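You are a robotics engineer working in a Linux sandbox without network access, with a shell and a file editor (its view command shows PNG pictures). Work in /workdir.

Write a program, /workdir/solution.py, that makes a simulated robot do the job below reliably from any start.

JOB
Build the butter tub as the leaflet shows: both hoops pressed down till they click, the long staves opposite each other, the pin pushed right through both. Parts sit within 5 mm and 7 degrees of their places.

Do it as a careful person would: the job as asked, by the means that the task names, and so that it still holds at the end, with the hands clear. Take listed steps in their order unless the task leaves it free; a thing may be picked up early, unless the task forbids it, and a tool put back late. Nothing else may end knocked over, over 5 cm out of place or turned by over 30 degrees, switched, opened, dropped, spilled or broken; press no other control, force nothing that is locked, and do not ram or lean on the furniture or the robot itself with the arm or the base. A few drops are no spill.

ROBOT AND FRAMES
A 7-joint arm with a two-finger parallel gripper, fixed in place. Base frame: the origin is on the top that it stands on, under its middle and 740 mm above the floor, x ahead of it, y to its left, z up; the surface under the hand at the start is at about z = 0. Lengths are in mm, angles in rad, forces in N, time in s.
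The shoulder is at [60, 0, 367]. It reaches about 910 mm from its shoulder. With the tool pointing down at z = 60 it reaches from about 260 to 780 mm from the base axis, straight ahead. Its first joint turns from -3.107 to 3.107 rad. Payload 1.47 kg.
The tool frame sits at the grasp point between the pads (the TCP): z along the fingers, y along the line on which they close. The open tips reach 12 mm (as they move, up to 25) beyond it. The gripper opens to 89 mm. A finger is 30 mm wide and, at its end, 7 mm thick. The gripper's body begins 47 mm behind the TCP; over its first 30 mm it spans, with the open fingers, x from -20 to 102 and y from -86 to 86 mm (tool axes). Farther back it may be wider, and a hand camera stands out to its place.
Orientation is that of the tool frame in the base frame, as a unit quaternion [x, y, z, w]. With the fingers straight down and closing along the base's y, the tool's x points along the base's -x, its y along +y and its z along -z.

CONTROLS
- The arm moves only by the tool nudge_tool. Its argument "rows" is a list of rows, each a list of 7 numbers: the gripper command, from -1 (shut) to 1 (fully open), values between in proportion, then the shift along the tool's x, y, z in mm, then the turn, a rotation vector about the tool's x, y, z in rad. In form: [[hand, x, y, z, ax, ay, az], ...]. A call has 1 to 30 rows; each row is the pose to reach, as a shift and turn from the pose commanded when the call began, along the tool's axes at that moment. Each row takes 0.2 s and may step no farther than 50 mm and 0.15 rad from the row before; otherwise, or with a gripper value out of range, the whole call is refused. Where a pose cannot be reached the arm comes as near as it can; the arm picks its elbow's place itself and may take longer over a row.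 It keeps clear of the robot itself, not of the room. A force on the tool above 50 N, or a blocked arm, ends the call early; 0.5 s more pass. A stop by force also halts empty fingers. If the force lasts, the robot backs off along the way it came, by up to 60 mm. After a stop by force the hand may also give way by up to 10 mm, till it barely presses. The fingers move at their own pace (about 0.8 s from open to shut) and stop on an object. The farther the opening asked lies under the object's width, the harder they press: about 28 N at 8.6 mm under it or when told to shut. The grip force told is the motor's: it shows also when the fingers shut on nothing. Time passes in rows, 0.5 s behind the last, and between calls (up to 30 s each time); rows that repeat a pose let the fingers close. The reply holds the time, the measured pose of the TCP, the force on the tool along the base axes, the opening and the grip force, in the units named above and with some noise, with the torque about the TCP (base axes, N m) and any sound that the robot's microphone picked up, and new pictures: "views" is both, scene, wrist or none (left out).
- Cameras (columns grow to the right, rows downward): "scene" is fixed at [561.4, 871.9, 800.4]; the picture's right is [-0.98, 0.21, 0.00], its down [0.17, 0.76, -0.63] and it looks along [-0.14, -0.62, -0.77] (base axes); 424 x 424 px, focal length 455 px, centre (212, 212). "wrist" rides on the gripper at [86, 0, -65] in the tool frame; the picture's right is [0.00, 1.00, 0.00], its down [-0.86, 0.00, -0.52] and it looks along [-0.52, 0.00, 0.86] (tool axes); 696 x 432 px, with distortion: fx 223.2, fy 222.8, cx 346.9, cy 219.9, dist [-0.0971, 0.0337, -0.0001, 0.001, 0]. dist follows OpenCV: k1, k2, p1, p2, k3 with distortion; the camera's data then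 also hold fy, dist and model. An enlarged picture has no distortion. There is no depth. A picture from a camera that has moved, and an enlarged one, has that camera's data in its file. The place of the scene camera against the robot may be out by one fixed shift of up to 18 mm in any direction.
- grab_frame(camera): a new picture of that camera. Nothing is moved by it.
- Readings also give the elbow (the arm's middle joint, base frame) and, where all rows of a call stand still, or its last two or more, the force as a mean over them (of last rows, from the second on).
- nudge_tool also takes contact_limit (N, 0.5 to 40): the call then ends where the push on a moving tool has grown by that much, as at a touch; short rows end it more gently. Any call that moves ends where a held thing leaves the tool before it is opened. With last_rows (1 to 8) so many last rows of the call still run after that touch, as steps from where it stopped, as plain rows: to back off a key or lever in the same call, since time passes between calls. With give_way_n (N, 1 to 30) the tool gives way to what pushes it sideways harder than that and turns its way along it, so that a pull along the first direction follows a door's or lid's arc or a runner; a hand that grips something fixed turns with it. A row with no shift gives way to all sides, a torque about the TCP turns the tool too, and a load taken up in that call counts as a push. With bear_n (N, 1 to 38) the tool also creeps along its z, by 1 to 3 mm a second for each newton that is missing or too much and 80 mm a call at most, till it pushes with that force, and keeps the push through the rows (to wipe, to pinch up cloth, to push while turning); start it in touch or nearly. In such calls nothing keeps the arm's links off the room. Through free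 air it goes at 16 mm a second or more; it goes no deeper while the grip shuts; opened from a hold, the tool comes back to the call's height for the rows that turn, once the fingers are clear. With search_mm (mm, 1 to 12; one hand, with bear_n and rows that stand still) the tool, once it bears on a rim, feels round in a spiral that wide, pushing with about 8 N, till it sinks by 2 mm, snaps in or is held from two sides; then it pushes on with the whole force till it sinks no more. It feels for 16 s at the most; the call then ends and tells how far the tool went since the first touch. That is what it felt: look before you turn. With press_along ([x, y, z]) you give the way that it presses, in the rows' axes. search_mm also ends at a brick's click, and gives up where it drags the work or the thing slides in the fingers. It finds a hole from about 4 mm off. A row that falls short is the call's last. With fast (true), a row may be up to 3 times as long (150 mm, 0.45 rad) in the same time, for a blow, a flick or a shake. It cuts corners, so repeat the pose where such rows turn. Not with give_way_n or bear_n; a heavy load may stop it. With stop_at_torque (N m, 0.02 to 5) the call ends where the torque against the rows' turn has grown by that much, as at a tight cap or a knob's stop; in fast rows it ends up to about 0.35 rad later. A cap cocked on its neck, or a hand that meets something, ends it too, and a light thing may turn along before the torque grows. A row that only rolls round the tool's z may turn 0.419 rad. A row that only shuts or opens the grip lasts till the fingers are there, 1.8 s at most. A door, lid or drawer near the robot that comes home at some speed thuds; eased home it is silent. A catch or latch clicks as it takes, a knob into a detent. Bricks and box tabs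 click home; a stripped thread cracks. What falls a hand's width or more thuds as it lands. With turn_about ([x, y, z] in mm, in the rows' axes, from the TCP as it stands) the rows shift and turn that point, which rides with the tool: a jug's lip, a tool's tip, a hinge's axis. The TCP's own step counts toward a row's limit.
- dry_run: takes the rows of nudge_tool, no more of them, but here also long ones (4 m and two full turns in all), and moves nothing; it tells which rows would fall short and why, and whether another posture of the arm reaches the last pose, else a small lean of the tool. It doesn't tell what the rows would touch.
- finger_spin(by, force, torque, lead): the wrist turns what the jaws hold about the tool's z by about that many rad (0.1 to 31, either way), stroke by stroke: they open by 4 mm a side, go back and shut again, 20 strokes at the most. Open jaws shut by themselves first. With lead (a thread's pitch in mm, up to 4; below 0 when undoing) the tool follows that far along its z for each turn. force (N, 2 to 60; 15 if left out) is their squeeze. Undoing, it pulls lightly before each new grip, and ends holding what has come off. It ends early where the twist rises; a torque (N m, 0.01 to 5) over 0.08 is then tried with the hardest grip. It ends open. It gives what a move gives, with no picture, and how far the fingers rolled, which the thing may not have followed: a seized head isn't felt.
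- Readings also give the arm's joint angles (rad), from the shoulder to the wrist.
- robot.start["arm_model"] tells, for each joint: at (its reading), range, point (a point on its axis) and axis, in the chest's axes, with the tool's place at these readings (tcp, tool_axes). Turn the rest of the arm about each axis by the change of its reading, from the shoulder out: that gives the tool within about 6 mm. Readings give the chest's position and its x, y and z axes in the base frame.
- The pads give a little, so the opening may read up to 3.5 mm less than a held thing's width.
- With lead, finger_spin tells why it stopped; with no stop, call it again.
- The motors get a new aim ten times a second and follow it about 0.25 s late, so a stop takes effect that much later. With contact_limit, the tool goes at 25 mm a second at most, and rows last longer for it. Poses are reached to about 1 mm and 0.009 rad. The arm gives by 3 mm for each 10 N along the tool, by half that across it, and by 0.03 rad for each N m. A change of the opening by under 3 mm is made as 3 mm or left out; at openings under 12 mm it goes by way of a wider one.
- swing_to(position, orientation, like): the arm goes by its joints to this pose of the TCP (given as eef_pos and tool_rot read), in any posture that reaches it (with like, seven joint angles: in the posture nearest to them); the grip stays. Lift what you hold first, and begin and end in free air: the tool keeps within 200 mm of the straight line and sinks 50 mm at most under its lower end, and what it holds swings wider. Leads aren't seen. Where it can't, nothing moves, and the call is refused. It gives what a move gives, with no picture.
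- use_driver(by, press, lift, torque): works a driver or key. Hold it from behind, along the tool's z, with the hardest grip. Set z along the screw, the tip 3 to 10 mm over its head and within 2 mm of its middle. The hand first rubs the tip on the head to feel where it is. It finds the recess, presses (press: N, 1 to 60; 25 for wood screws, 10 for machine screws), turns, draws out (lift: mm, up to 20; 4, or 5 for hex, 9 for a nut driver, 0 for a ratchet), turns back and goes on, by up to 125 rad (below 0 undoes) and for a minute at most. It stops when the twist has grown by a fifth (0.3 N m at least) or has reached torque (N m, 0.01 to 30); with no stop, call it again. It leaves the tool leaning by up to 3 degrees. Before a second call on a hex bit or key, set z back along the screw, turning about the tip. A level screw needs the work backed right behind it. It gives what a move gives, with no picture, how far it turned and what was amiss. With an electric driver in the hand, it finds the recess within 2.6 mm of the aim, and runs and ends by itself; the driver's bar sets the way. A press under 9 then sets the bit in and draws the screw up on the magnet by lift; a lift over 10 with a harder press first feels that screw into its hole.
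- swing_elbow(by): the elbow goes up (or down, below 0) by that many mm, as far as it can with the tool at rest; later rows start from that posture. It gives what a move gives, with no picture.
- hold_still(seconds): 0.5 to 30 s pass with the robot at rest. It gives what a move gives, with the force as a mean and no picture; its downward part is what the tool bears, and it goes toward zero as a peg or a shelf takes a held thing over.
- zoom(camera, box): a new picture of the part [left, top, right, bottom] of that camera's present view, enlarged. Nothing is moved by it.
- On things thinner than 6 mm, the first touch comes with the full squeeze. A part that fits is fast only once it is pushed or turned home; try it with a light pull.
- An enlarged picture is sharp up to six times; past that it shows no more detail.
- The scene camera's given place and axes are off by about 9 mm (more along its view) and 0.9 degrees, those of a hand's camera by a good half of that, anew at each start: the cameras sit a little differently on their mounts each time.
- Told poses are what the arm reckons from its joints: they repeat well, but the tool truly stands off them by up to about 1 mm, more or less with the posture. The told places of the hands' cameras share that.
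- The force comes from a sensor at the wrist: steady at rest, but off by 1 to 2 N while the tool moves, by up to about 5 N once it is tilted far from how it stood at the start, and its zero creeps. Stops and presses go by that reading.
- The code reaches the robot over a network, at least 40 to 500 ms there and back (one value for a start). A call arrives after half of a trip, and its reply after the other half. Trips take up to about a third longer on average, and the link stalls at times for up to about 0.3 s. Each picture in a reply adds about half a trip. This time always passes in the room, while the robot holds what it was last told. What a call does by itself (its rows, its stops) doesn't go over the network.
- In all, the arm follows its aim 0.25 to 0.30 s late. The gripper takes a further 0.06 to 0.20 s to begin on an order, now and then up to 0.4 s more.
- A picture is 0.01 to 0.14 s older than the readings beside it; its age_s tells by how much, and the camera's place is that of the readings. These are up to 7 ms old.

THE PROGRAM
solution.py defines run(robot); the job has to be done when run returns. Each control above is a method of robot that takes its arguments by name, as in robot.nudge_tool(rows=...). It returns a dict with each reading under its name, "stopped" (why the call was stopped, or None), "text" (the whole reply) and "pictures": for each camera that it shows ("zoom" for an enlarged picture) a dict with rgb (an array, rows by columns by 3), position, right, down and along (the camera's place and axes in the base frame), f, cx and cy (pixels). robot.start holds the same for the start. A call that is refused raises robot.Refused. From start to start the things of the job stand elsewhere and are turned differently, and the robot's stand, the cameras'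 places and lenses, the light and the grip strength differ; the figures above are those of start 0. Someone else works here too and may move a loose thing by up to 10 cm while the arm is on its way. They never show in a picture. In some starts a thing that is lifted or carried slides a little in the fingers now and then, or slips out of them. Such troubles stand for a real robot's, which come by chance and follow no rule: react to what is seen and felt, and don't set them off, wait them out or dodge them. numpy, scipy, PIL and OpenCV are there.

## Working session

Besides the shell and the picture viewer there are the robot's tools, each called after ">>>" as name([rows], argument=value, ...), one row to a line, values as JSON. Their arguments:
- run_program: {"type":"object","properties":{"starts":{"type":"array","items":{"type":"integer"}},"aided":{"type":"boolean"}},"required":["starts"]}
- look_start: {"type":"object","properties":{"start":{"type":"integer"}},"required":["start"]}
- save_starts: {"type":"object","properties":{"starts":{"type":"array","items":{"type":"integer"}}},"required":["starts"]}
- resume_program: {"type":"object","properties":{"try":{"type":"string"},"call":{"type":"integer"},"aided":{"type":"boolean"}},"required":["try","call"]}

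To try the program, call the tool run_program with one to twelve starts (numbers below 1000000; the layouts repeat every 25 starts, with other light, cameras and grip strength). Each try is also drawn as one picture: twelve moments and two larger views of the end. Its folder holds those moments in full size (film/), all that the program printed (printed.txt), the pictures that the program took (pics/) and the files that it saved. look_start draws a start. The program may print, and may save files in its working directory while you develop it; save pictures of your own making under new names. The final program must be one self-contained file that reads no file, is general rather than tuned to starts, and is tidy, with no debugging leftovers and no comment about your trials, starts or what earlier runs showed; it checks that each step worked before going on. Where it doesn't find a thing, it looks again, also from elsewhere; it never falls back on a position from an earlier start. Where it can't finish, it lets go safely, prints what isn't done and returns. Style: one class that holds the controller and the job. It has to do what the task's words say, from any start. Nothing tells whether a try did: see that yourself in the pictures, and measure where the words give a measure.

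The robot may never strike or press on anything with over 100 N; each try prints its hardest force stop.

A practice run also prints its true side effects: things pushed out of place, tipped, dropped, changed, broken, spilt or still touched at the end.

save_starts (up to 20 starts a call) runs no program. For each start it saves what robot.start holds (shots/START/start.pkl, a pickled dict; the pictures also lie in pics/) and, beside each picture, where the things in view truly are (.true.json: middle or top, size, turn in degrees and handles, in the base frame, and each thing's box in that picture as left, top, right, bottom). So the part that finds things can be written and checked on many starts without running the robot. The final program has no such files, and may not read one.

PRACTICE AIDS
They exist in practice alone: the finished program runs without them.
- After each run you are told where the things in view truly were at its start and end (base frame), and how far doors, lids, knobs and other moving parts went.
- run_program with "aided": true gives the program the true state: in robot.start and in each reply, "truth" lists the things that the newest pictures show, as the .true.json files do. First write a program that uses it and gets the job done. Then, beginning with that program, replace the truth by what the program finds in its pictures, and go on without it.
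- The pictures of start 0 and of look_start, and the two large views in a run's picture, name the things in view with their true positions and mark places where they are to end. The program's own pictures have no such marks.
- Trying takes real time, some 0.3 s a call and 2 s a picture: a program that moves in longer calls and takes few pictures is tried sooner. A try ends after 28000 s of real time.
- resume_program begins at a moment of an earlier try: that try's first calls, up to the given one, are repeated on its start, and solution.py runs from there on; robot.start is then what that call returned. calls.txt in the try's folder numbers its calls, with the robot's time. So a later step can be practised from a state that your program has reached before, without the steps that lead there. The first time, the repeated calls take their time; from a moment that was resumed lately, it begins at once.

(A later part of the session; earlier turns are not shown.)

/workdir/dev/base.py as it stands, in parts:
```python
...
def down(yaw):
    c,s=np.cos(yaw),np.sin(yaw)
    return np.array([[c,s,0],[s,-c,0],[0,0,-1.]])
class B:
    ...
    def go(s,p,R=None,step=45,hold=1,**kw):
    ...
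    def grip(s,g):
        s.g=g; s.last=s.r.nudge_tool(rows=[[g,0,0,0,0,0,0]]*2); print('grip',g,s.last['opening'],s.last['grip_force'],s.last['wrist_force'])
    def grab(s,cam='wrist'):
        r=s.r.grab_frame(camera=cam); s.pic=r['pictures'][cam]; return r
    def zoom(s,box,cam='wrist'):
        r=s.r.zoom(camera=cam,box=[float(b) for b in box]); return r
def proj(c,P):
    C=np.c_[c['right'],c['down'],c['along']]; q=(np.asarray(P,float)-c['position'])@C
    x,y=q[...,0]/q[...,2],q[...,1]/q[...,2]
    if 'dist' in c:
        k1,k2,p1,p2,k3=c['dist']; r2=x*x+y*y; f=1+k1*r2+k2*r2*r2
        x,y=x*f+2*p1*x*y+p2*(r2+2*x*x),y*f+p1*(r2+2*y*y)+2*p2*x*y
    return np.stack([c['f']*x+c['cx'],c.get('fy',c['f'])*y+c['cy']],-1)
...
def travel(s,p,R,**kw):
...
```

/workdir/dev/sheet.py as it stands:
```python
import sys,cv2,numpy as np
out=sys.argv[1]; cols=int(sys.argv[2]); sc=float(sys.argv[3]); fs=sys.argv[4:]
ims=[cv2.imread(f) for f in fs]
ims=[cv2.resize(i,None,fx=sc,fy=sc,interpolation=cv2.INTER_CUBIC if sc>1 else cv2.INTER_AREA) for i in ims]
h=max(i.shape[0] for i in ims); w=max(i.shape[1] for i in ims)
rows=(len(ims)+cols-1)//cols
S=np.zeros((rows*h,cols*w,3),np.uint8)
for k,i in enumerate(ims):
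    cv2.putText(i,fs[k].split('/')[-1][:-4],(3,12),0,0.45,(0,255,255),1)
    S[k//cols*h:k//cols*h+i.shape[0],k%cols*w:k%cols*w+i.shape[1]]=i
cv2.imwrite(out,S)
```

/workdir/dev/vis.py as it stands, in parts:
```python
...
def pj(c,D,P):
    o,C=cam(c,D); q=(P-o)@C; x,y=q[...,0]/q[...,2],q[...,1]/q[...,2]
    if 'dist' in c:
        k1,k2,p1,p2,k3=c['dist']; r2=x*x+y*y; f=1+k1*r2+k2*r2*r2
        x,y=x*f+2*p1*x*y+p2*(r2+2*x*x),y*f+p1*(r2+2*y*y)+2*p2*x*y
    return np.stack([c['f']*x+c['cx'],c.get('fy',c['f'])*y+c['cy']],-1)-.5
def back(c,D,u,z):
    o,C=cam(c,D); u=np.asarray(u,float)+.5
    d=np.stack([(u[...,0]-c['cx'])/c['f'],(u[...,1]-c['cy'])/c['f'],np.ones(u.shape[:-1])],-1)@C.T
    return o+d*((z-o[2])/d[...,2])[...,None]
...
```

View /workdir/dev/a.png

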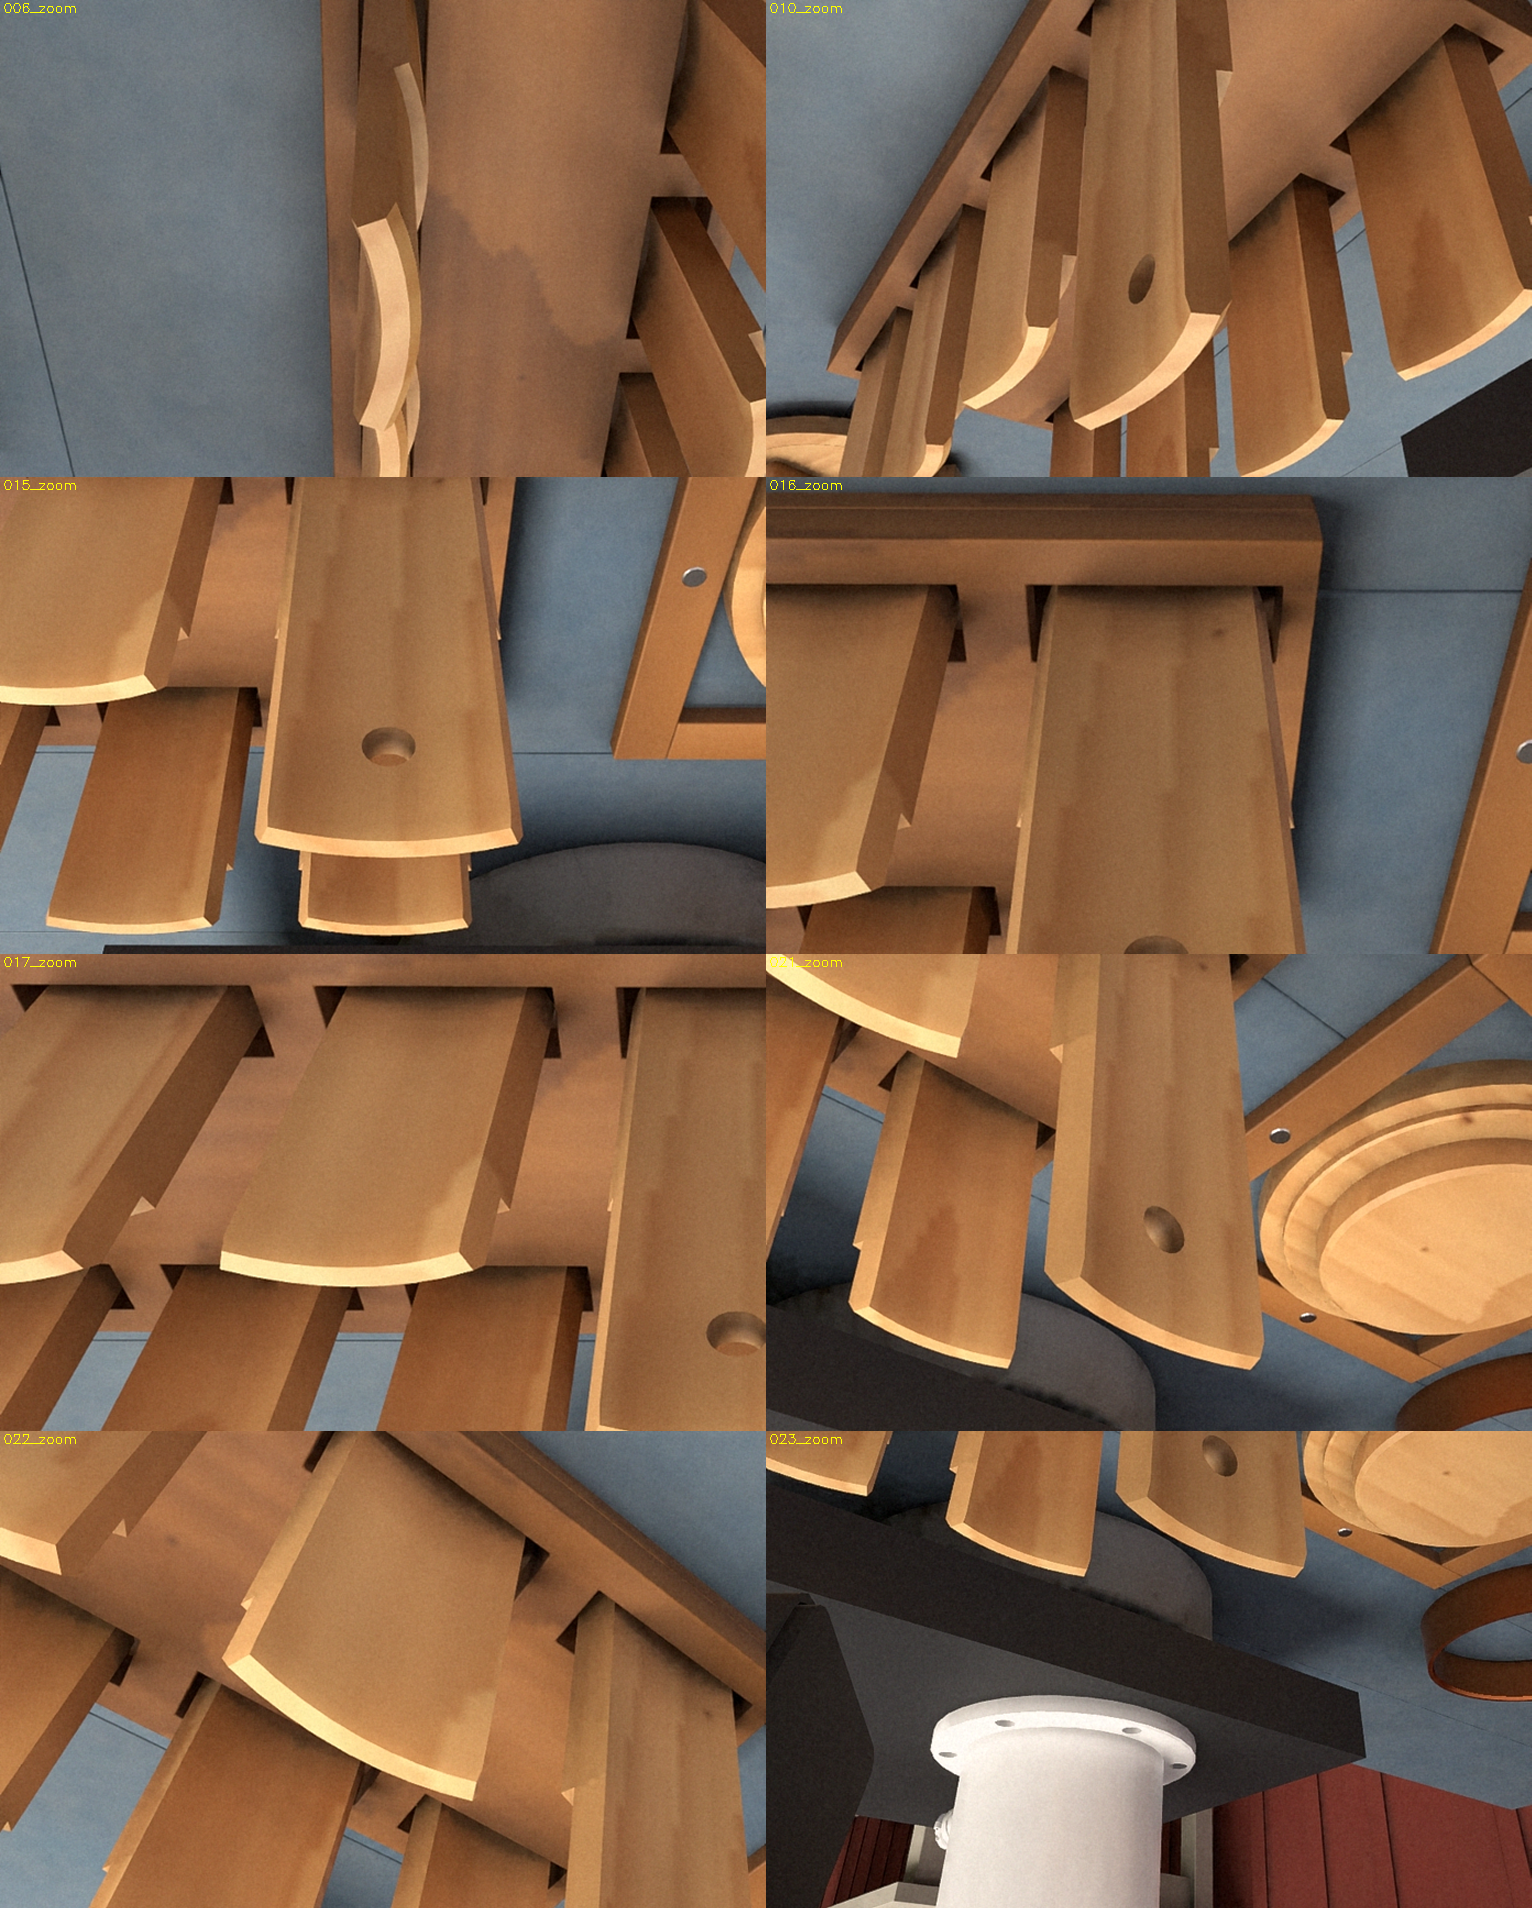

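```bash
cd /workdir; cat > dev/m4.py <<'E'
import sys; sys.path.insert(0,'dev')
from vis import *; import pickle
S=pickle.load(open('dev/set10b.pkl','rb')); D=np.load('dev/D10.npy'); pics=[s['pic'] for s in S]
for s in S:
    R=Ro.from_quat(s['q']).as_matrix(); print(s['tag'],s['p'],s['pic']['position']-s['p']-R@[86.2,0,-65.5])
def px(i,u): return (np.array(u)-[766*(i%2),477*(i//2)]+.5)/1.1-.5
def tri(name,*o):
    r=least_squares(lambda P:np.concatenate([pj(pics[i],D,P)-px(i,u) for i,u in o]),[305,113,100]); print(name,r.x,abs(r.fun).max().round(1))
tri('in -y',(0,(357,227)),(1,(1191,313)),(2,(511,828)),(5,(1261,1355)))
tri('out -y',(0,(385,218)),(1,(1219,315)),(2,(517,843)),(5,(1251,1369)))
tri('cham -y',(0,(397,205)),(1,(1229,301)))
tri('in +y',(0,(359,422)),(1,(1074,417)),(2,(268,827)),(5,(1084,1271)))
tri('out +y',(0,(380,431)),(1,(1084,429)),(2,(262,842)),(5,(1069,1292)))
tri('cham +y',(2,(255,834)),(5,(1045,1271)))
tri('sh in -y',(0,(393,68)),(1,(1217,71)))
tri('sh out -y',(0,(408,63)),(1,(1232,73)),(2,(501,639)))
tri('sh out +y',(2,(275,638)),(5,(1054,1060)))
tri('hole',(1,(1141,279)),(2,(388,746)),(5,(1163,1229)))
for u in((362,746),(415,746)): print('hole side',back(pics[2],D,px(2,u),127))
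for u in((1026,585),(1283,586),(1031,661),(1277,663),(1321,541)): print('slot',back(pics[3],D,px(3,u),22))
print('plate top',back(pics[7],D,px(7,(1365,1756)),100))
for z in(60,65,70,75,80): print('plate low',back(pics[7],D,px(7,(1358,1692)),z))
print('plate edge',back(pics[7],D,px(7,(900,1620)),100))
E
python3 dev/m4.py
```

```text
stave [305.2, 95.5, 215.3] [0.364 0.707 0.278]
stave [330.9, 69.6, 204.0] [0.05  0.333 0.016]
stave [347.6, 113.3, 207.9] [0.109 0.796 0.214]
stave [347.6, 113.3, 207.9] [0.109 0.796 0.214]
stave [347.6, 113.3, 207.9] [0.109 0.796 0.214]
stave [344.2, 146.0, 204.2] [0.256 0.682 0.17 ]
stave [344.2, 146.0, 204.2] [0.256 0.682 0.17 ]
plate [344.2, 146.0, 204.2] [0.256 0.682 0.17 ]
in -y [310.781  92.709 145.971] 1.5
out -y [306.404  91.032 146.06 ] 0.7
cham -y [304.572  90.448 142.908] 0.1
in +y [311.09  134.395 145.55 ] 3.0
out +y [307.877 135.136 147.256] 3.2
cham +y [304.679 137.54  142.91 ] 0.1
sh in -y [304.667  89.277  87.34 ] 0.6
sh out -y [301.59   88.337  87.001] 0.4
sh out +y [303.166 138.27   89.537] 3.3
hole [307.901 113.779 124.678] 0.5
hole side [310.504 118.541 127.   ]
hole side [310.505 108.671 127.   ]
slot [313.224 140.997  22.   ]
slot [312.939  86.022  22.   ]
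slot [294.252 141.335  22.   ]
slot [293.683  85.749  22.   ]
slot [323.258  79.016  22.   ]
plate top [ 131.273 -136.858  100.   ]
plate low [ 120.989 -150.012   60.   ]
plate low [ 129.592 -139.587   65.   ]
plate low [ 138.195 -129.162   70.   ]
plate low [ 146.798 -118.737   75.   ]
plate low [ 155.401 -108.312   80.   ]
plate edge [131.526 116.994 100.   ]
```

```bash
cd /workdir
cat > solution.py <<'E'
import sys; sys.path.insert(0,'/workdir/dev')
from base import *
def run(robot):
    b=B(robot)
    def tr(n):
        r=b.grab('scene'); print('   ',[(t['name'],t['centre'],t['tilt'],t['yaw'],t['foot_top_z']) for t in r['truth'] if n in t['name']])
    def say(): print('   ',[l for l in b.last['text'].split('\n') if l.split(':')[0] not in('clock','eef_pos','tool_rot','joint angles','elbow','chest position','chest axes',"joints allow a turn about the tool's z of")])
    sc=robot.start['pictures']['scene']
    def show(P,half):
        u=proj(sc,P); b.zoom([u[0]-half,u[1]-half,u[0]+half,u[1]+half],'scene')
    h=np.array([272,54,0.]); c=np.array([270,230,0.]); off=np.array([69.6,0,0]); R=down(-np.pi/2)
    b.travel(h+off+[0,0,250],R); b.grip(-.4); b.go(h+off+[0,0,70]); b.grab()
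    b.go(h+off+[0,0,37],contact_limit=8); b.grip(-1); b.grab(); b.go(h+off+[0,0,80]); b.grab(); tr('wide'); say()
    b.go(c+off+[0,0,80]); b.grab();b.go(c+off+[0,0,58]); b.grab(); say()
    for z in range(56,42,-1):
        b.go(c+off+[0,0,z],hold=2); say()
        if b.last['wrist_force'][2]>25: break
    b.grab(); tr('wide'); show(c+[0,0,30],50)
    b.grip(-.7); say(); b.go(c+off+[0,0,100]); b.grab(); tr('wide')
E
```

```text
(no output)
```

>>> run_program(starts=[1], aided=true)

```text
start 1: the program ran to its end; ended at 50 s after 36 calls; force stops 0; side effects: none; picture: runs/011_start1/film.png
truly, at the start (base frame, mm): long stave middle [397.0, 580.0, 77.0], turned -86.0 degrees; short stave middle [308.0, 573.0, 58.0], turned -86.0 degrees; short stave middle [312.0, 504.0, 58.0], turned -86.0 degrees; short stave middle [317.0, 434.0, 58.0], turned -86.0 degrees; long stave middle [411.0, 370.0, 77.0], turned -86.0 degrees; short stave middle [322.0, 364.0, 58.0], turned -86.0 degrees; short stave middle [402.0, 510.0, 58.0], turned -86.0 degrees; short stave middle [407.0, 440.0, 58.0], turned -86.0 degrees; tub lid middle [168.0, 701.0, 17.0], turned -1.0 degrees; locking pin middle [405.0, -37.0, 22.0], turned -77.0 degrees; wide hoop middle [272.0, 54.0, 14.0], turned -85.0 degrees; narrow hoop middle [205.0, -139.0, 10.0], turned -61.0 degrees; stave stand middle [359.0, 472.0, 11.0], turned -86.0 degrees; tub bottom middle [270.0, 230.0, 15.0], turned -90.0 degrees
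truly, at the end (base frame, mm): long stave middle [397.0, 580.0, 77.0], turned -86.0 degrees; short stave middle [308.0, 573.0, 58.0], turned -86.0 degrees; short stave middle [312.0, 504.0, 58.0], turned -86.0 degrees; short stave middle [317.0, 434.0, 58.0], turned -86.0 degrees; long stave middle [411.0, 370.0, 77.0], turned -86.0 degrees; short stave middle [322.0, 364.0, 58.0], turned -86.0 degrees; short stave middle [402.0, 510.0, 58.0], turned -86.0 degrees; short stave middle [407.0, 440.0, 58.0], turned -86.0 degrees; tub lid middle [168.0, 701.0, 17.0], turned -1.0 degrees; locking pin middle [405.0, -37.0, 22.0], turned -77.0 degrees; wide hoop middle [270.0, 230.0, 27.0], turned -85.0 degrees; narrow hoop middle [205.0, -139.0, 10.0], turned -61.0 degrees; tub bottom middle [270.0, 230.0, 15.0], turned -90.0 degrees; tub leaflet middle [565.0, 291.0, 133.0], turned -92.0 degrees; stave stand middle [359.0, 472.0, 11.0], turned -86.0 degrees; pin rest middle [404.0, -33.0, 12.0], turned -77.0 degrees
1, 0.01]', 'opening: 6.1', 'grip_force: 27.2']
go [339.6 230.   49. ] err [-0.3  0.2  1.4] [-0.  0. -0.] F [0.1, -0.4, 3.0] q [0.691, 0.363, -0.002, 2.613, 0.005, 0.166, 2.255] None 34.6
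    ['wrist_force: [0.1, -0.4, 3.0]', 'mean force: [-0.05, -0.44, 3.0]', 'moment: [0.03, 0.04, 0.02]', 'opening: 6.1', 'grip_force: 27.6']
go [339.6 230.   48. ] err [-0.1  0.4  2.2] [-0.     0.     0.003] F [-0.3, -0.8, 5.4] q [0.691, 0.365, 0.0, 2.611, 0.005, 0.166, 2.255] None 36.0
    ['wrist_force: [-0.3, -0.8, 5.4]', 'mean force: [-0.53, -0.83, 5.44]', 'moment: [0.05, 0.06, 0.03]', 'opening: 6.1', 'grip_force: 27.2']
go [339.6 230.   47. ] err [0.1 0.5 2.7] [ 0.001  0.001 -0.   ] F [0.3, -0.5, 6.6] q [0.689, 0.367, 0.002, 2.611, 0.007, 0.164, 2.253] None 37.4
    ['wrist_force: [0.3, -0.5, 6.6]', 'mean force: [0.19, -0.53, 6.72]', 'moment: [0.04, 0.12, 0.04]', 'opening: 6.1', 'grip_force: 27.7']
go [339.6 230.   46. ] err [0.2 0.5 3.4] [ 0.001  0.001 -0.   ] F [0.1, -0.5, 7.1] q [0.688, 0.368, 0.002, 2.609, 0.007, 0.164, 2.251] None 38.9
    ['wrist_force: [0.1, -0.5, 7.1]', 'mean force: [0.08, -0.5, 7.06]', 'moment: [0.04, 0.14, 0.03]', 'opening: 6.1', 'grip_force: 27.3']
go [339.6 230.   45. ] err [0.2 0.6 4.2] [ 0.001  0.001 -0.   ] F [-0.9, -1.4, 10.8] q [0.688, 0.368, 0.002, 2.609, 0.007, 0.164, 2.251] None 40.3
    ['wrist_force: [-0.9, -1.4, 10.8]', 'mean force: [-0.83, -1.25, 10.29]', 'moment: [0.03, 0.16, 0.03]', 'opening: 6.1', 'grip_force: 27.6']
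go [339.6 230.   44. ] err [0.3 0.6 5.2] [ 0.001  0.001 -0.   ] F [-1.6, -2.0, 13.6] q [0.688, 0.37, 0.002, 2.609, 0.007, 0.164, 2.251] None 41.8
    ['wrist_force: [-1.6, -2.0, 13.6]', 'mean force: [-1.75, -2.0, 13.45]', 'moment: [0.02, 0.17, 0.04]', 'opening: 6.1', 'grip_force: 27.7']
go [339.6 230.   43. ] err [0.5 0.7 6.2] [0.001 0.001 0.003] F [-2.4, -2.7, 16.3] q [0.688, 0.37, 0.002, 2.609, 0.007, 0.164, 2.251] None 43.2
    ['wrist_force: [-2.4, -2.7, 16.3]', 'mean force: [-2.49, -2.63, 16.33]', 'moment: [0.02, 0.17, 0.05]', 'opening: 6.1', 'grip_force: 27.1']
    [('wide hoop', [270.0, 230.0, 27.0], 1, -85.0, [12.0, 43.0])]
grip -0.7 12.9 0.0 [0.1, -0.3, 0.2]
    ['wrist_force: [0.1, -0.3, 0.2]', 'mean force: [0.02, -0.35, 0.33]', 'moment: [0.06, 0.01, 0.0]', 'opening: 12.9', 'grip_force: 0.0']
go [339.6 230.  100. ] err [-1.2 -0.6  0. ] [ 0.    -0.003  0.003] F [0.0, -0.4, 0.1] q [0.703, 0.173, -0.014, 2.644, 0.003, 0.325, 2.257] None 48.6
    [('wide hoop', [270.0, 230.0, 27.0], 0, -85.0, [13.0, 41.0])]
```

```bash
cd /workdir; d=$(ls -d runs/*|tail -1); cut -c1-200 $d/printed.txt;  f=($d/pics/*wrist.png); python3 dev/sheet.py dev/a.png 3 0.8 ${f[@]:1} $d/pics/*zoom.png
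```

```text
tr [341.6  54.  250. ] err [-0.9  0.3 -0.1] [ 0.    -0.003 -0.001] q [0.281, -0.555, -0.093, 2.78, -0.061, 0.913, 1.812] [-44.2, -34.9, 644.0] None 8.4
grip -0.4 26.5 0.1 [0.0, 0.1, 0.0]
go [341.6  54.   70. ] err [-0.9 -0.3  0.1] [-0.001  0.001 -0.   ] F [0.1, 0.0, 0.3] q [0.272, 0.15, -0.061, 2.883, 0.073, 0.11, 1.709] None 12.2
go [341.6  54.   37. ] err [-0.9 -0.2  0. ] [-0.001  0.001 -0.   ] F [0.1, -0.1, 0.2] q [0.215, 0.321, 0.007, 2.848, 0.113, -0.026, 1.677] None 15.0
grip -1 6.1 27.4 [-0.1, 0.9, 2.7]
go [341.6  54.   80. ] err [-0.1 -0.3  0.3] [-0.001 -0.001 -0.   ] F [0.2, 0.0, -1.3] q [0.309, 0.099, -0.103, 2.889, 0.056, 0.154, 1.721] None 18.2
    [('wide hoop', [272.0, 54.0, 56.0], 0, -85.0, [42.0, 71.0])]
    ['wrist_force: [0.2, 0.0, -1.3]', 'moment: [0.02, -0.06, 0.01]', 'opening: 6.1', 'grip_force: 27.4']
go [339.6 230.   80. ] err [-1.   0.1  0.5] [ 0.001 -0.001 -0.   ] F [0.1, 0.1, -1.0] q [0.693, 0.246, -0.003, 2.637, -0.003, 0.257, 2.264] None 20.9
go [339.6 230.   58. ] err [-1.   0.1  0.3] [ 0.    -0.003 -0.   ] F [0.0, -0.4, -1.2] q [0.696, 0.332, -0.005, 2.623, 0.0, 0.185, 2.262] None 22.5
    ['wrist_force: [0.0, -0.4, -1.2]', 'moment: [0.06, -0.09, -0.01]', 'opening: 6.1', 'grip_force: 27.2']
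go [339.6 230.   56. ] err [-0.7  0.   0.1] [ 0.    -0.003 -0.   ] F [0.0, -0.5, -1.1] q [0.696, 0.34, -0.005, 2.62, 0.0, 0.18, 2.262] None 24.4
    ['wrist_force: [0.0, -0.5, -1.1]', 'mean force: [0.01, -0.42, -1.17]', 'moment: [0.07, -0.09, 0.01]', 'opening: 6.1', 'grip_force: 26.9']
go [339.6 230.   55. ] err [-0.7  0.  -0.2] [ 0.    -0.003 -0.   ] F [0.0, -0.2, -1.2] q [0.696, 0.346, -0.005, 2.62, 0.0, 0.176, 2.262] None 25.8
    ['wrist_force: [0.0, -0.2, -1.2]', 'mean force: [0.03, -0.24, -1.21]', 'moment: [0.03, -0.09, 0.0]', 'opening: 6.1', 'grip_force: 27.1']
go [339.6 230.   54. ] err [-0.7  0.1 -0.1] [ 0.    -0.003 -0.   ] F [-0.1, -0.2, -1.0] q [0.696, 0.347, -0.005, 2.618, 0.0, 0.173, 2.262] None 27.5
    ['wrist_force: [-0.1, -0.2, -1.0]', 'mean force: [0.04, -0.24, -1.13]', 'moment: [0.03, -0.1, 0.0]', 'opening: 6.1', 'grip_force: 27.0']
go [339.6 230.   53. ] err [-0.5  0.1 -0.1] [ 0.    -0.003 -0.   ] F [0.3, -0.3, -1.0] q [0.696, 0.353, -0.005, 2.618, 0.0, 0.171, 2.26] None 28.9
    ['wrist_force: [0.3, -0.3, -1.0]', 'mean force: [0.2, -0.27, -1.03]', 'moment: [0.05, -0.04, 0.01]', 'opening: 6.1', 'grip_force: 27.3']
go [339.6 230.   52. ] err [-0.6  0.   0.3] [ 0.    -0.003 -0.   ] F [0.1, -0.4, -0.9] q [0.696, 0.354, -0.005, 2.616, 0.002, 0.168, 2.26] None 30.3
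    ['wrist_force: [0.1, -0.4, -0.9]', 'mean force: [0.1, -0.29, -0.98]', 'moment: [0.06, -0.06, 0.01]', 'opening: 6.1', 'grip_force: 27.5']
go [339.6 230.   51. ] err [-0.2  0.   0.2] [-0.  0. -0.] F [0.3, -0.1, -0.5] q [0.693, 0.36, -0.003, 2.615, 0.003, 0.168, 2.258] None 31.8
    ['wrist_force: [0.3, -0.1, -0.5]', 'mean force: [0.14, -0.14, -0.51]', 'moment: [0.03, 0.0, 0.01]', 'opening: 6.1', 'grip_force: 27.4']
go [339.6 230.   50. ] err [-0.3  0.1  0.5] [-0.  0. -0.] F [0.4, -0.1, 1.3] q [0.691, 0.363, -0.002, 2.613, 0.003, 0.166, 2.257] None 33.2
    ['wrist_force: [0.4, -0.1, 1.3]', 'mean force: [0.23, -0.3, 1.0]', 'moment: [0.03, 0.01, 0.01]', 'opening: 6.1', 'grip_force: 27.2']
go [339.6 230.   49. ] err [-0.3  0.2  1.4] [-0.  0. -0.] F [0.1, -0.4, 3.0] q [0.691, 0.363, -0.002, 2.613, 0.005, 0.166, 2.255] None 34.6
    ['wrist_force: [0.1, -0.4, 3.0]', 'mean force: [-0.05, -0.44, 3.0]', 'moment: [0.03, 0.04, 0.02]', 'opening: 6.1', 'grip_force: 27.6']
go [339.6 230.   48. ] err [-0.1  0.4  2.2] [-0.     0.     0.003] F [-0.3, -0.8, 5.4] q [0.691, 0.365, 0.0, 2.611, 0.005, 0.166, 2.255] None 36.0
    ['wrist_force: [-0.3, -0.8, 5.4]', 'mean force: [-0.53, -0.83, 5.44]', 'moment: [0.05, 0.06, 0.03]', 'opening: 6.1', 'grip_force: 27.2']
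go [339.6 230.   47. ] err [0.1 0.5 2.7] [ 0.001  0.001 -0.   ] F [0.3, -0.5, 6.6] q [0.689, 0.367, 0.002, 2.611, 0.007, 0.164, 2.253] None 37.4
    ['wrist_force: [0.3, -0.5, 6.6]', 'mean force: [0.19, -0.53, 6.72]', 'moment: [0.04, 0.12, 0.04]', 'opening: 6.1', 'grip_force: 27.7']
go [339.6 230.   46. ] err [0.2 0.5 3.4] [ 0.001  0.001 -0.   ] F [0.1, -0.5, 7.1] q [0.688, 0.368, 0.002, 2.609, 0.007, 0.164, 2.251] None 38.9
    ['wrist_force: [0.1, -0.5, 7.1]', 'mean force: [0.08, -0.5, 7.06]', 'moment: [0.04, 0.14, 0.03]', 'opening: 6.1', 'grip_force: 27.3']
go [339.6 230.   45. ] err [0.2 0.6 4.2] [ 0.001  0.001 -0.   ] F [-0.9, -1.4, 10.8] q [0.688, 0.368, 0.002, 2.609, 0.007, 0.164, 2.251] None 40.3
    ['wrist_force: [-0.9, -1.4, 10.8]', 'mean force: [-0.83, -1.25, 10.29]', 'moment: [0.03, 0.16, 0.03]', 'opening: 6.1', 'grip_force: 27.6']
go [339.6 230.   44. ] err [0.3 0.6 5.2] [ 0.001  0.001 -0.   ] F [-1.6, -2.0, 13.6] q [0.688, 0.37, 0.002, 2.609, 0.007, 0.164, 2.251] None 41.8
    ['wrist_force: [-1.6, -2.0, 13.6]', 'mean force: [-1.75, -2.0, 13.45]', 'moment: [0.02, 0.17, 0.04]', 'opening: 6.1', 'grip_force: 27.7']
go [339.6 230.   43. ] err [0.5 0.7 6.2] [0.001 0.001 0.003] F [-2.4, -2.7, 16.3] q [0.688, 0.37, 0.002, 2.609, 0.007, 0.164, 2.251] None 43.2
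    ['wrist_force: [-2.4, -2.7, 16.3]', 'mean force: [-2.49, -2.63, 16.33]', 'moment: [0.02, 0.17, 0.05]', 'opening: 6.1', 'grip_force: 27.1']
    [('wide hoop', [270.0, 230.0, 27.0], 1, -85.0, [12.0, 43.0])]
grip -0.7 12.9 0.0 [0.1, -0.3, 0.2]
    ['wrist_force: [0.1, -0.3, 0.2]', 'mean force: [0.02, -0.35, 0.33]', 'moment: [0.06, 0.01, 0.0]', 'opening: 12.9', 'grip_force: 0.0']
go [339.6 230.  100. ] err [-1.2 -0.6  0. ] [ 0.    -0.003  0.003] F [0.0, -0.4, 0.1] q [0.703, 0.173, -0.014, 2.644, 0.003, 0.325, 2.257] None 48.6
    [('wide hoop', [270.0, 230.0, 27.0], 0, -85.0, [13.0, 41.0])]
```

View /workdir/dev/a.png

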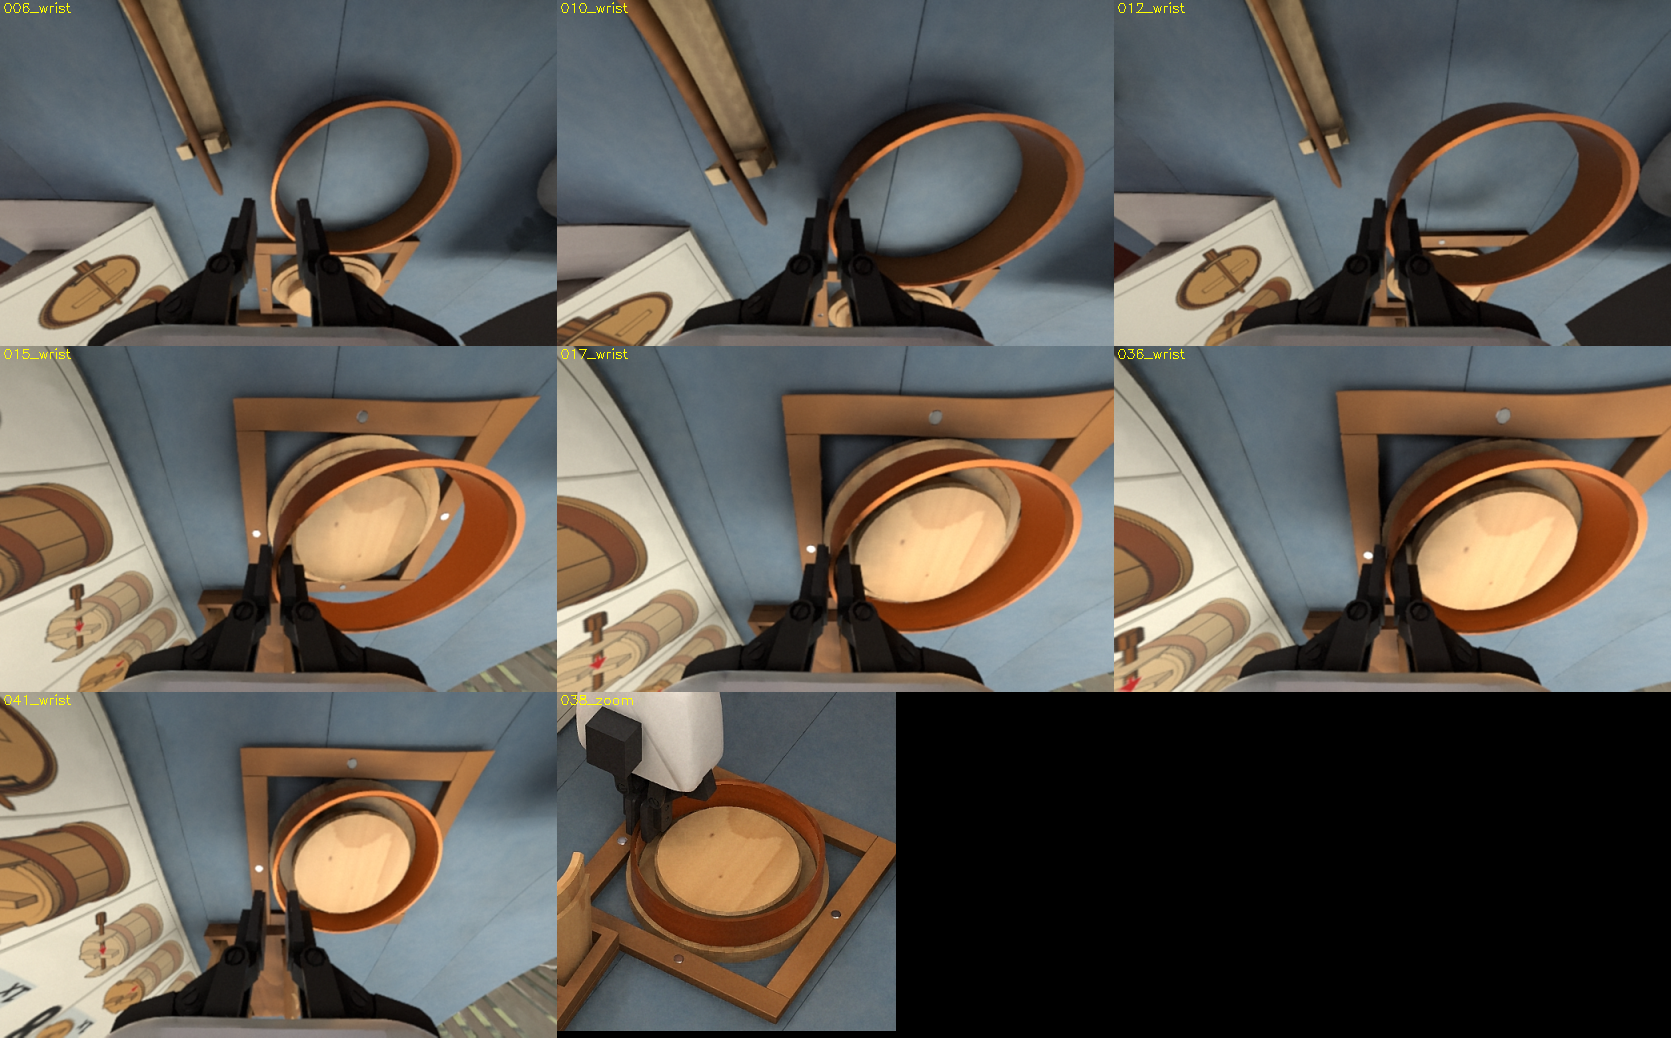

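```bash
cd /workdir; tail -5 runs/011_start1/calls.txt; cat >> dev/base.py <<'E'
SKIP=('clock','eef_pos','tool_rot','joint angles','elbow','chest position','chest axes',"joints allow a turn about the tool's z of",'wrist_force','grip_force')
def say(b): print('     ',b.last['eef_pos'],'|'.join(l for l in b.last['text'].split('\n') if l.split(':')[0] not in SKIP))
def tr(b,n):
    r=b.grab('scene'); print('     ',[(t['name'],t['centre'],t['tilt'],t['yaw'],t['foot_top_z']) for t in r['truth'] if n in t['name']])
import builtins
def quiet(f):
    def g(*a,**k):
        p=builtins.print; builtins.print=lambda *a,**k:None
        try: return f(*a,**k)
        finally: builtins.print=p
    return g
B.qgo=quiet(B.go); B.qtravel=quiet(B.travel); B.qgrip=quiet(B.grip)
E
cat > solution.py <<'E'
import sys; sys.path.insert(0,'/workdir/dev')
from base import *
def run(robot):
    b=B(robot); c=np.array([270,230,0.])
    b.qgrip(-1)
    for a in (0,180):
        e=np.array([np.cos(np.radians(a)),np.sin(np.radians(a)),0])
        b.qgo(c+e*70+[0,0,100]); b.qgo(c+e*70+[0,0,68])
        for z in (65,63,61,59,57,55,53):
            b.qgo(c+e*70+[0,0,z],hold=2); say(b)
            if z in(61,53): tr(b,'wide')
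        b.qgo(c+e*70+[0,0,100]); tr(b,'wide')
E
```

```text
32 44.4 s zoom
33 47.1 s nudge_tool
34 48.6 s nudge_tool
35 48.8 s grab_frame
36 49.2 s grab_frame
```

>>> resume_program(try="runs/011_start1", call=34, aided=true)

```text
start 1: the program ran to its end; ended at 81 s after 27 calls; force stops 0; side effects: none; picture: runs/012_start1/film.png
truly, at the start (base frame, mm): long stave middle [397.0, 580.0, 77.0], turned -86.0 degrees; short stave middle [308.0, 573.0, 58.0], turned -86.0 degrees; short stave middle [312.0, 504.0, 58.0], turned -86.0 degrees; short stave middle [317.0, 434.0, 58.0], turned -86.0 degrees; long stave middle [411.0, 370.0, 77.0], turned -86.0 degrees; short stave middle [322.0, 364.0, 58.0], turned -86.0 degrees; short stave middle [402.0, 510.0, 58.0], turned -86.0 degrees; short stave middle [407.0, 440.0, 58.0], turned -86.0 degrees; tub lid middle [168.0, 701.0, 17.0], turned -1.0 degrees; locking pin middle [405.0, -37.0, 22.0], turned -77.0 degrees; wide hoop middle [272.0, 54.0, 14.0], turned -85.0 degrees; narrow hoop middle [205.0, -139.0, 10.0], turned -61.0 degrees; stave stand middle [359.0, 472.0, 11.0], turned -86.0 degrees; tub bottom middle [270.0, 230.0, 15.0], turned -90.0 degrees
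truly, at the end (base frame, mm): long stave middle [397.0, 580.0, 77.0], turned -86.0 degrees; short stave middle [308.0, 573.0, 58.0], turned -86.0 degrees; short stave middle [312.0, 504.0, 58.0], turned -86.0 degrees; short stave middle [317.0, 434.0, 58.0], turned -86.0 degrees; long stave middle [411.0, 370.0, 77.0], turned -86.0 degrees; short stave middle [322.0, 364.0, 58.0], turned -86.0 degrees; short stave middle [402.0, 510.0, 58.0], turned -86.0 degrees; short stave middle [407.0, 440.0, 58.0], turned -86.0 degrees; tub lid middle [168.0, 701.0, 17.0], turned -1.0 degrees; locking pin middle [405.0, -37.0, 22.0], turned -77.0 degrees; wide hoop middle [271.0, 231.0, 27.0], turned -85.0 degrees; narrow hoop middle [205.0, -139.0, 10.0], turned -61.0 degrees; tub bottom middle [271.0, 231.0, 15.0], turned -90.0 degrees; stave stand middle [359.0, 472.0, 11.0], turned -86.0 degrees; pin rest middle [404.0, -33.0, 12.0], turned -77.0 degrees; tub leaflet middle [565.0, 291.0, 133.0], turned -92.0 degrees
      [340.4, 230.2, 65.3] mean force: [0.01, -0.2, 0.98]|moment: [0.04, 0.0, 0.0]|opening: 0.0
      [340.6, 230.3, 64.9] mean force: [-0.49, -0.88, 4.93]|moment: [0.02, 0.02, 0.03]|opening: 0.0
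      [341.2, 230.8, 64.0] mean force: [-0.83, -1.67, 8.59]|moment: [0.03, 0.03, 0.03]|opening: 0.0
      [('wide hoop', [271.0, 230.0, 28.0], 1, -85.0, [12.0, 44.0])]
      [341.4, 230.8, 64.0] mean force: [-1.63, -2.36, 13.33]|moment: [-0.01, 0.07, 0.04]|opening: 0.0
      [341.8, 230.8, 63.7] mean force: [-2.8, -3.7, 18.57]|moment: [-0.02, 0.11, 0.06]|opening: 0.0
      [342.6, 231.1, 63.8] mean force: [-2.97, -5.46, 23.43]|moment: [-0.07, 0.16, 0.04]|opening: 0.0
      [342.9, 231.3, 63.8] mean force: [-3.71, -6.4, 28.34]|moment: [-0.13, 0.15, 0.02]|opening: 0.0
      [('wide hoop', [272.0, 231.0, 31.0], 4, -85.0, [11.0, 51.0])]
      [('wide hoop', [270.0, 230.0, 27.0], 0, -85.0, [13.0, 41.0])]
      [200.7, 230.2, 65.3] mean force: [0.04, -0.08, -0.01]|moment: [0.03, 0.0, 0.01]|opening: 0.0
      [200.8, 230.5, 64.8] mean force: [-0.76, -0.76, 5.28]|moment: [-0.01, 0.01, 0.0]|opening: 0.0
      [200.9, 231.1, 64.0] mean force: [-1.79, -1.7, 7.94]|moment: [0.01, 0.01, -0.01]|opening: 0.0
      [('wide hoop', [271.0, 231.0, 27.0], 1, -85.0, [12.0, 43.0])]
      [200.9, 231.3, 64.0] mean force: [-2.43, -3.29, 13.96]|moment: [-0.01, 0.04, -0.02]|opening: 0.0
      [201.0, 231.5, 63.9] mean force: [-1.92, -4.19, 19.54]|moment: [-0.04, 0.0, -0.05]|opening: 0.0
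      [201.0, 231.6, 63.8] mean force: [-2.92, -5.75, 26.42]|moment: [-0.07, 0.03, -0.05]|opening: 0.0
      [201.1, 231.6, 63.7] mean force: [-5.93, -5.12, 32.52]|moment: [-0.05, 0.1, -0.11]|opening: 0.0
      [('wide hoop', [271.0, 231.0, 27.0], 1, -85.0, [12.0, 43.0])]
      [('wide hoop', [271.0, 231.0, 27.0], 0, -85.0, [13.0, 41.0])]
```

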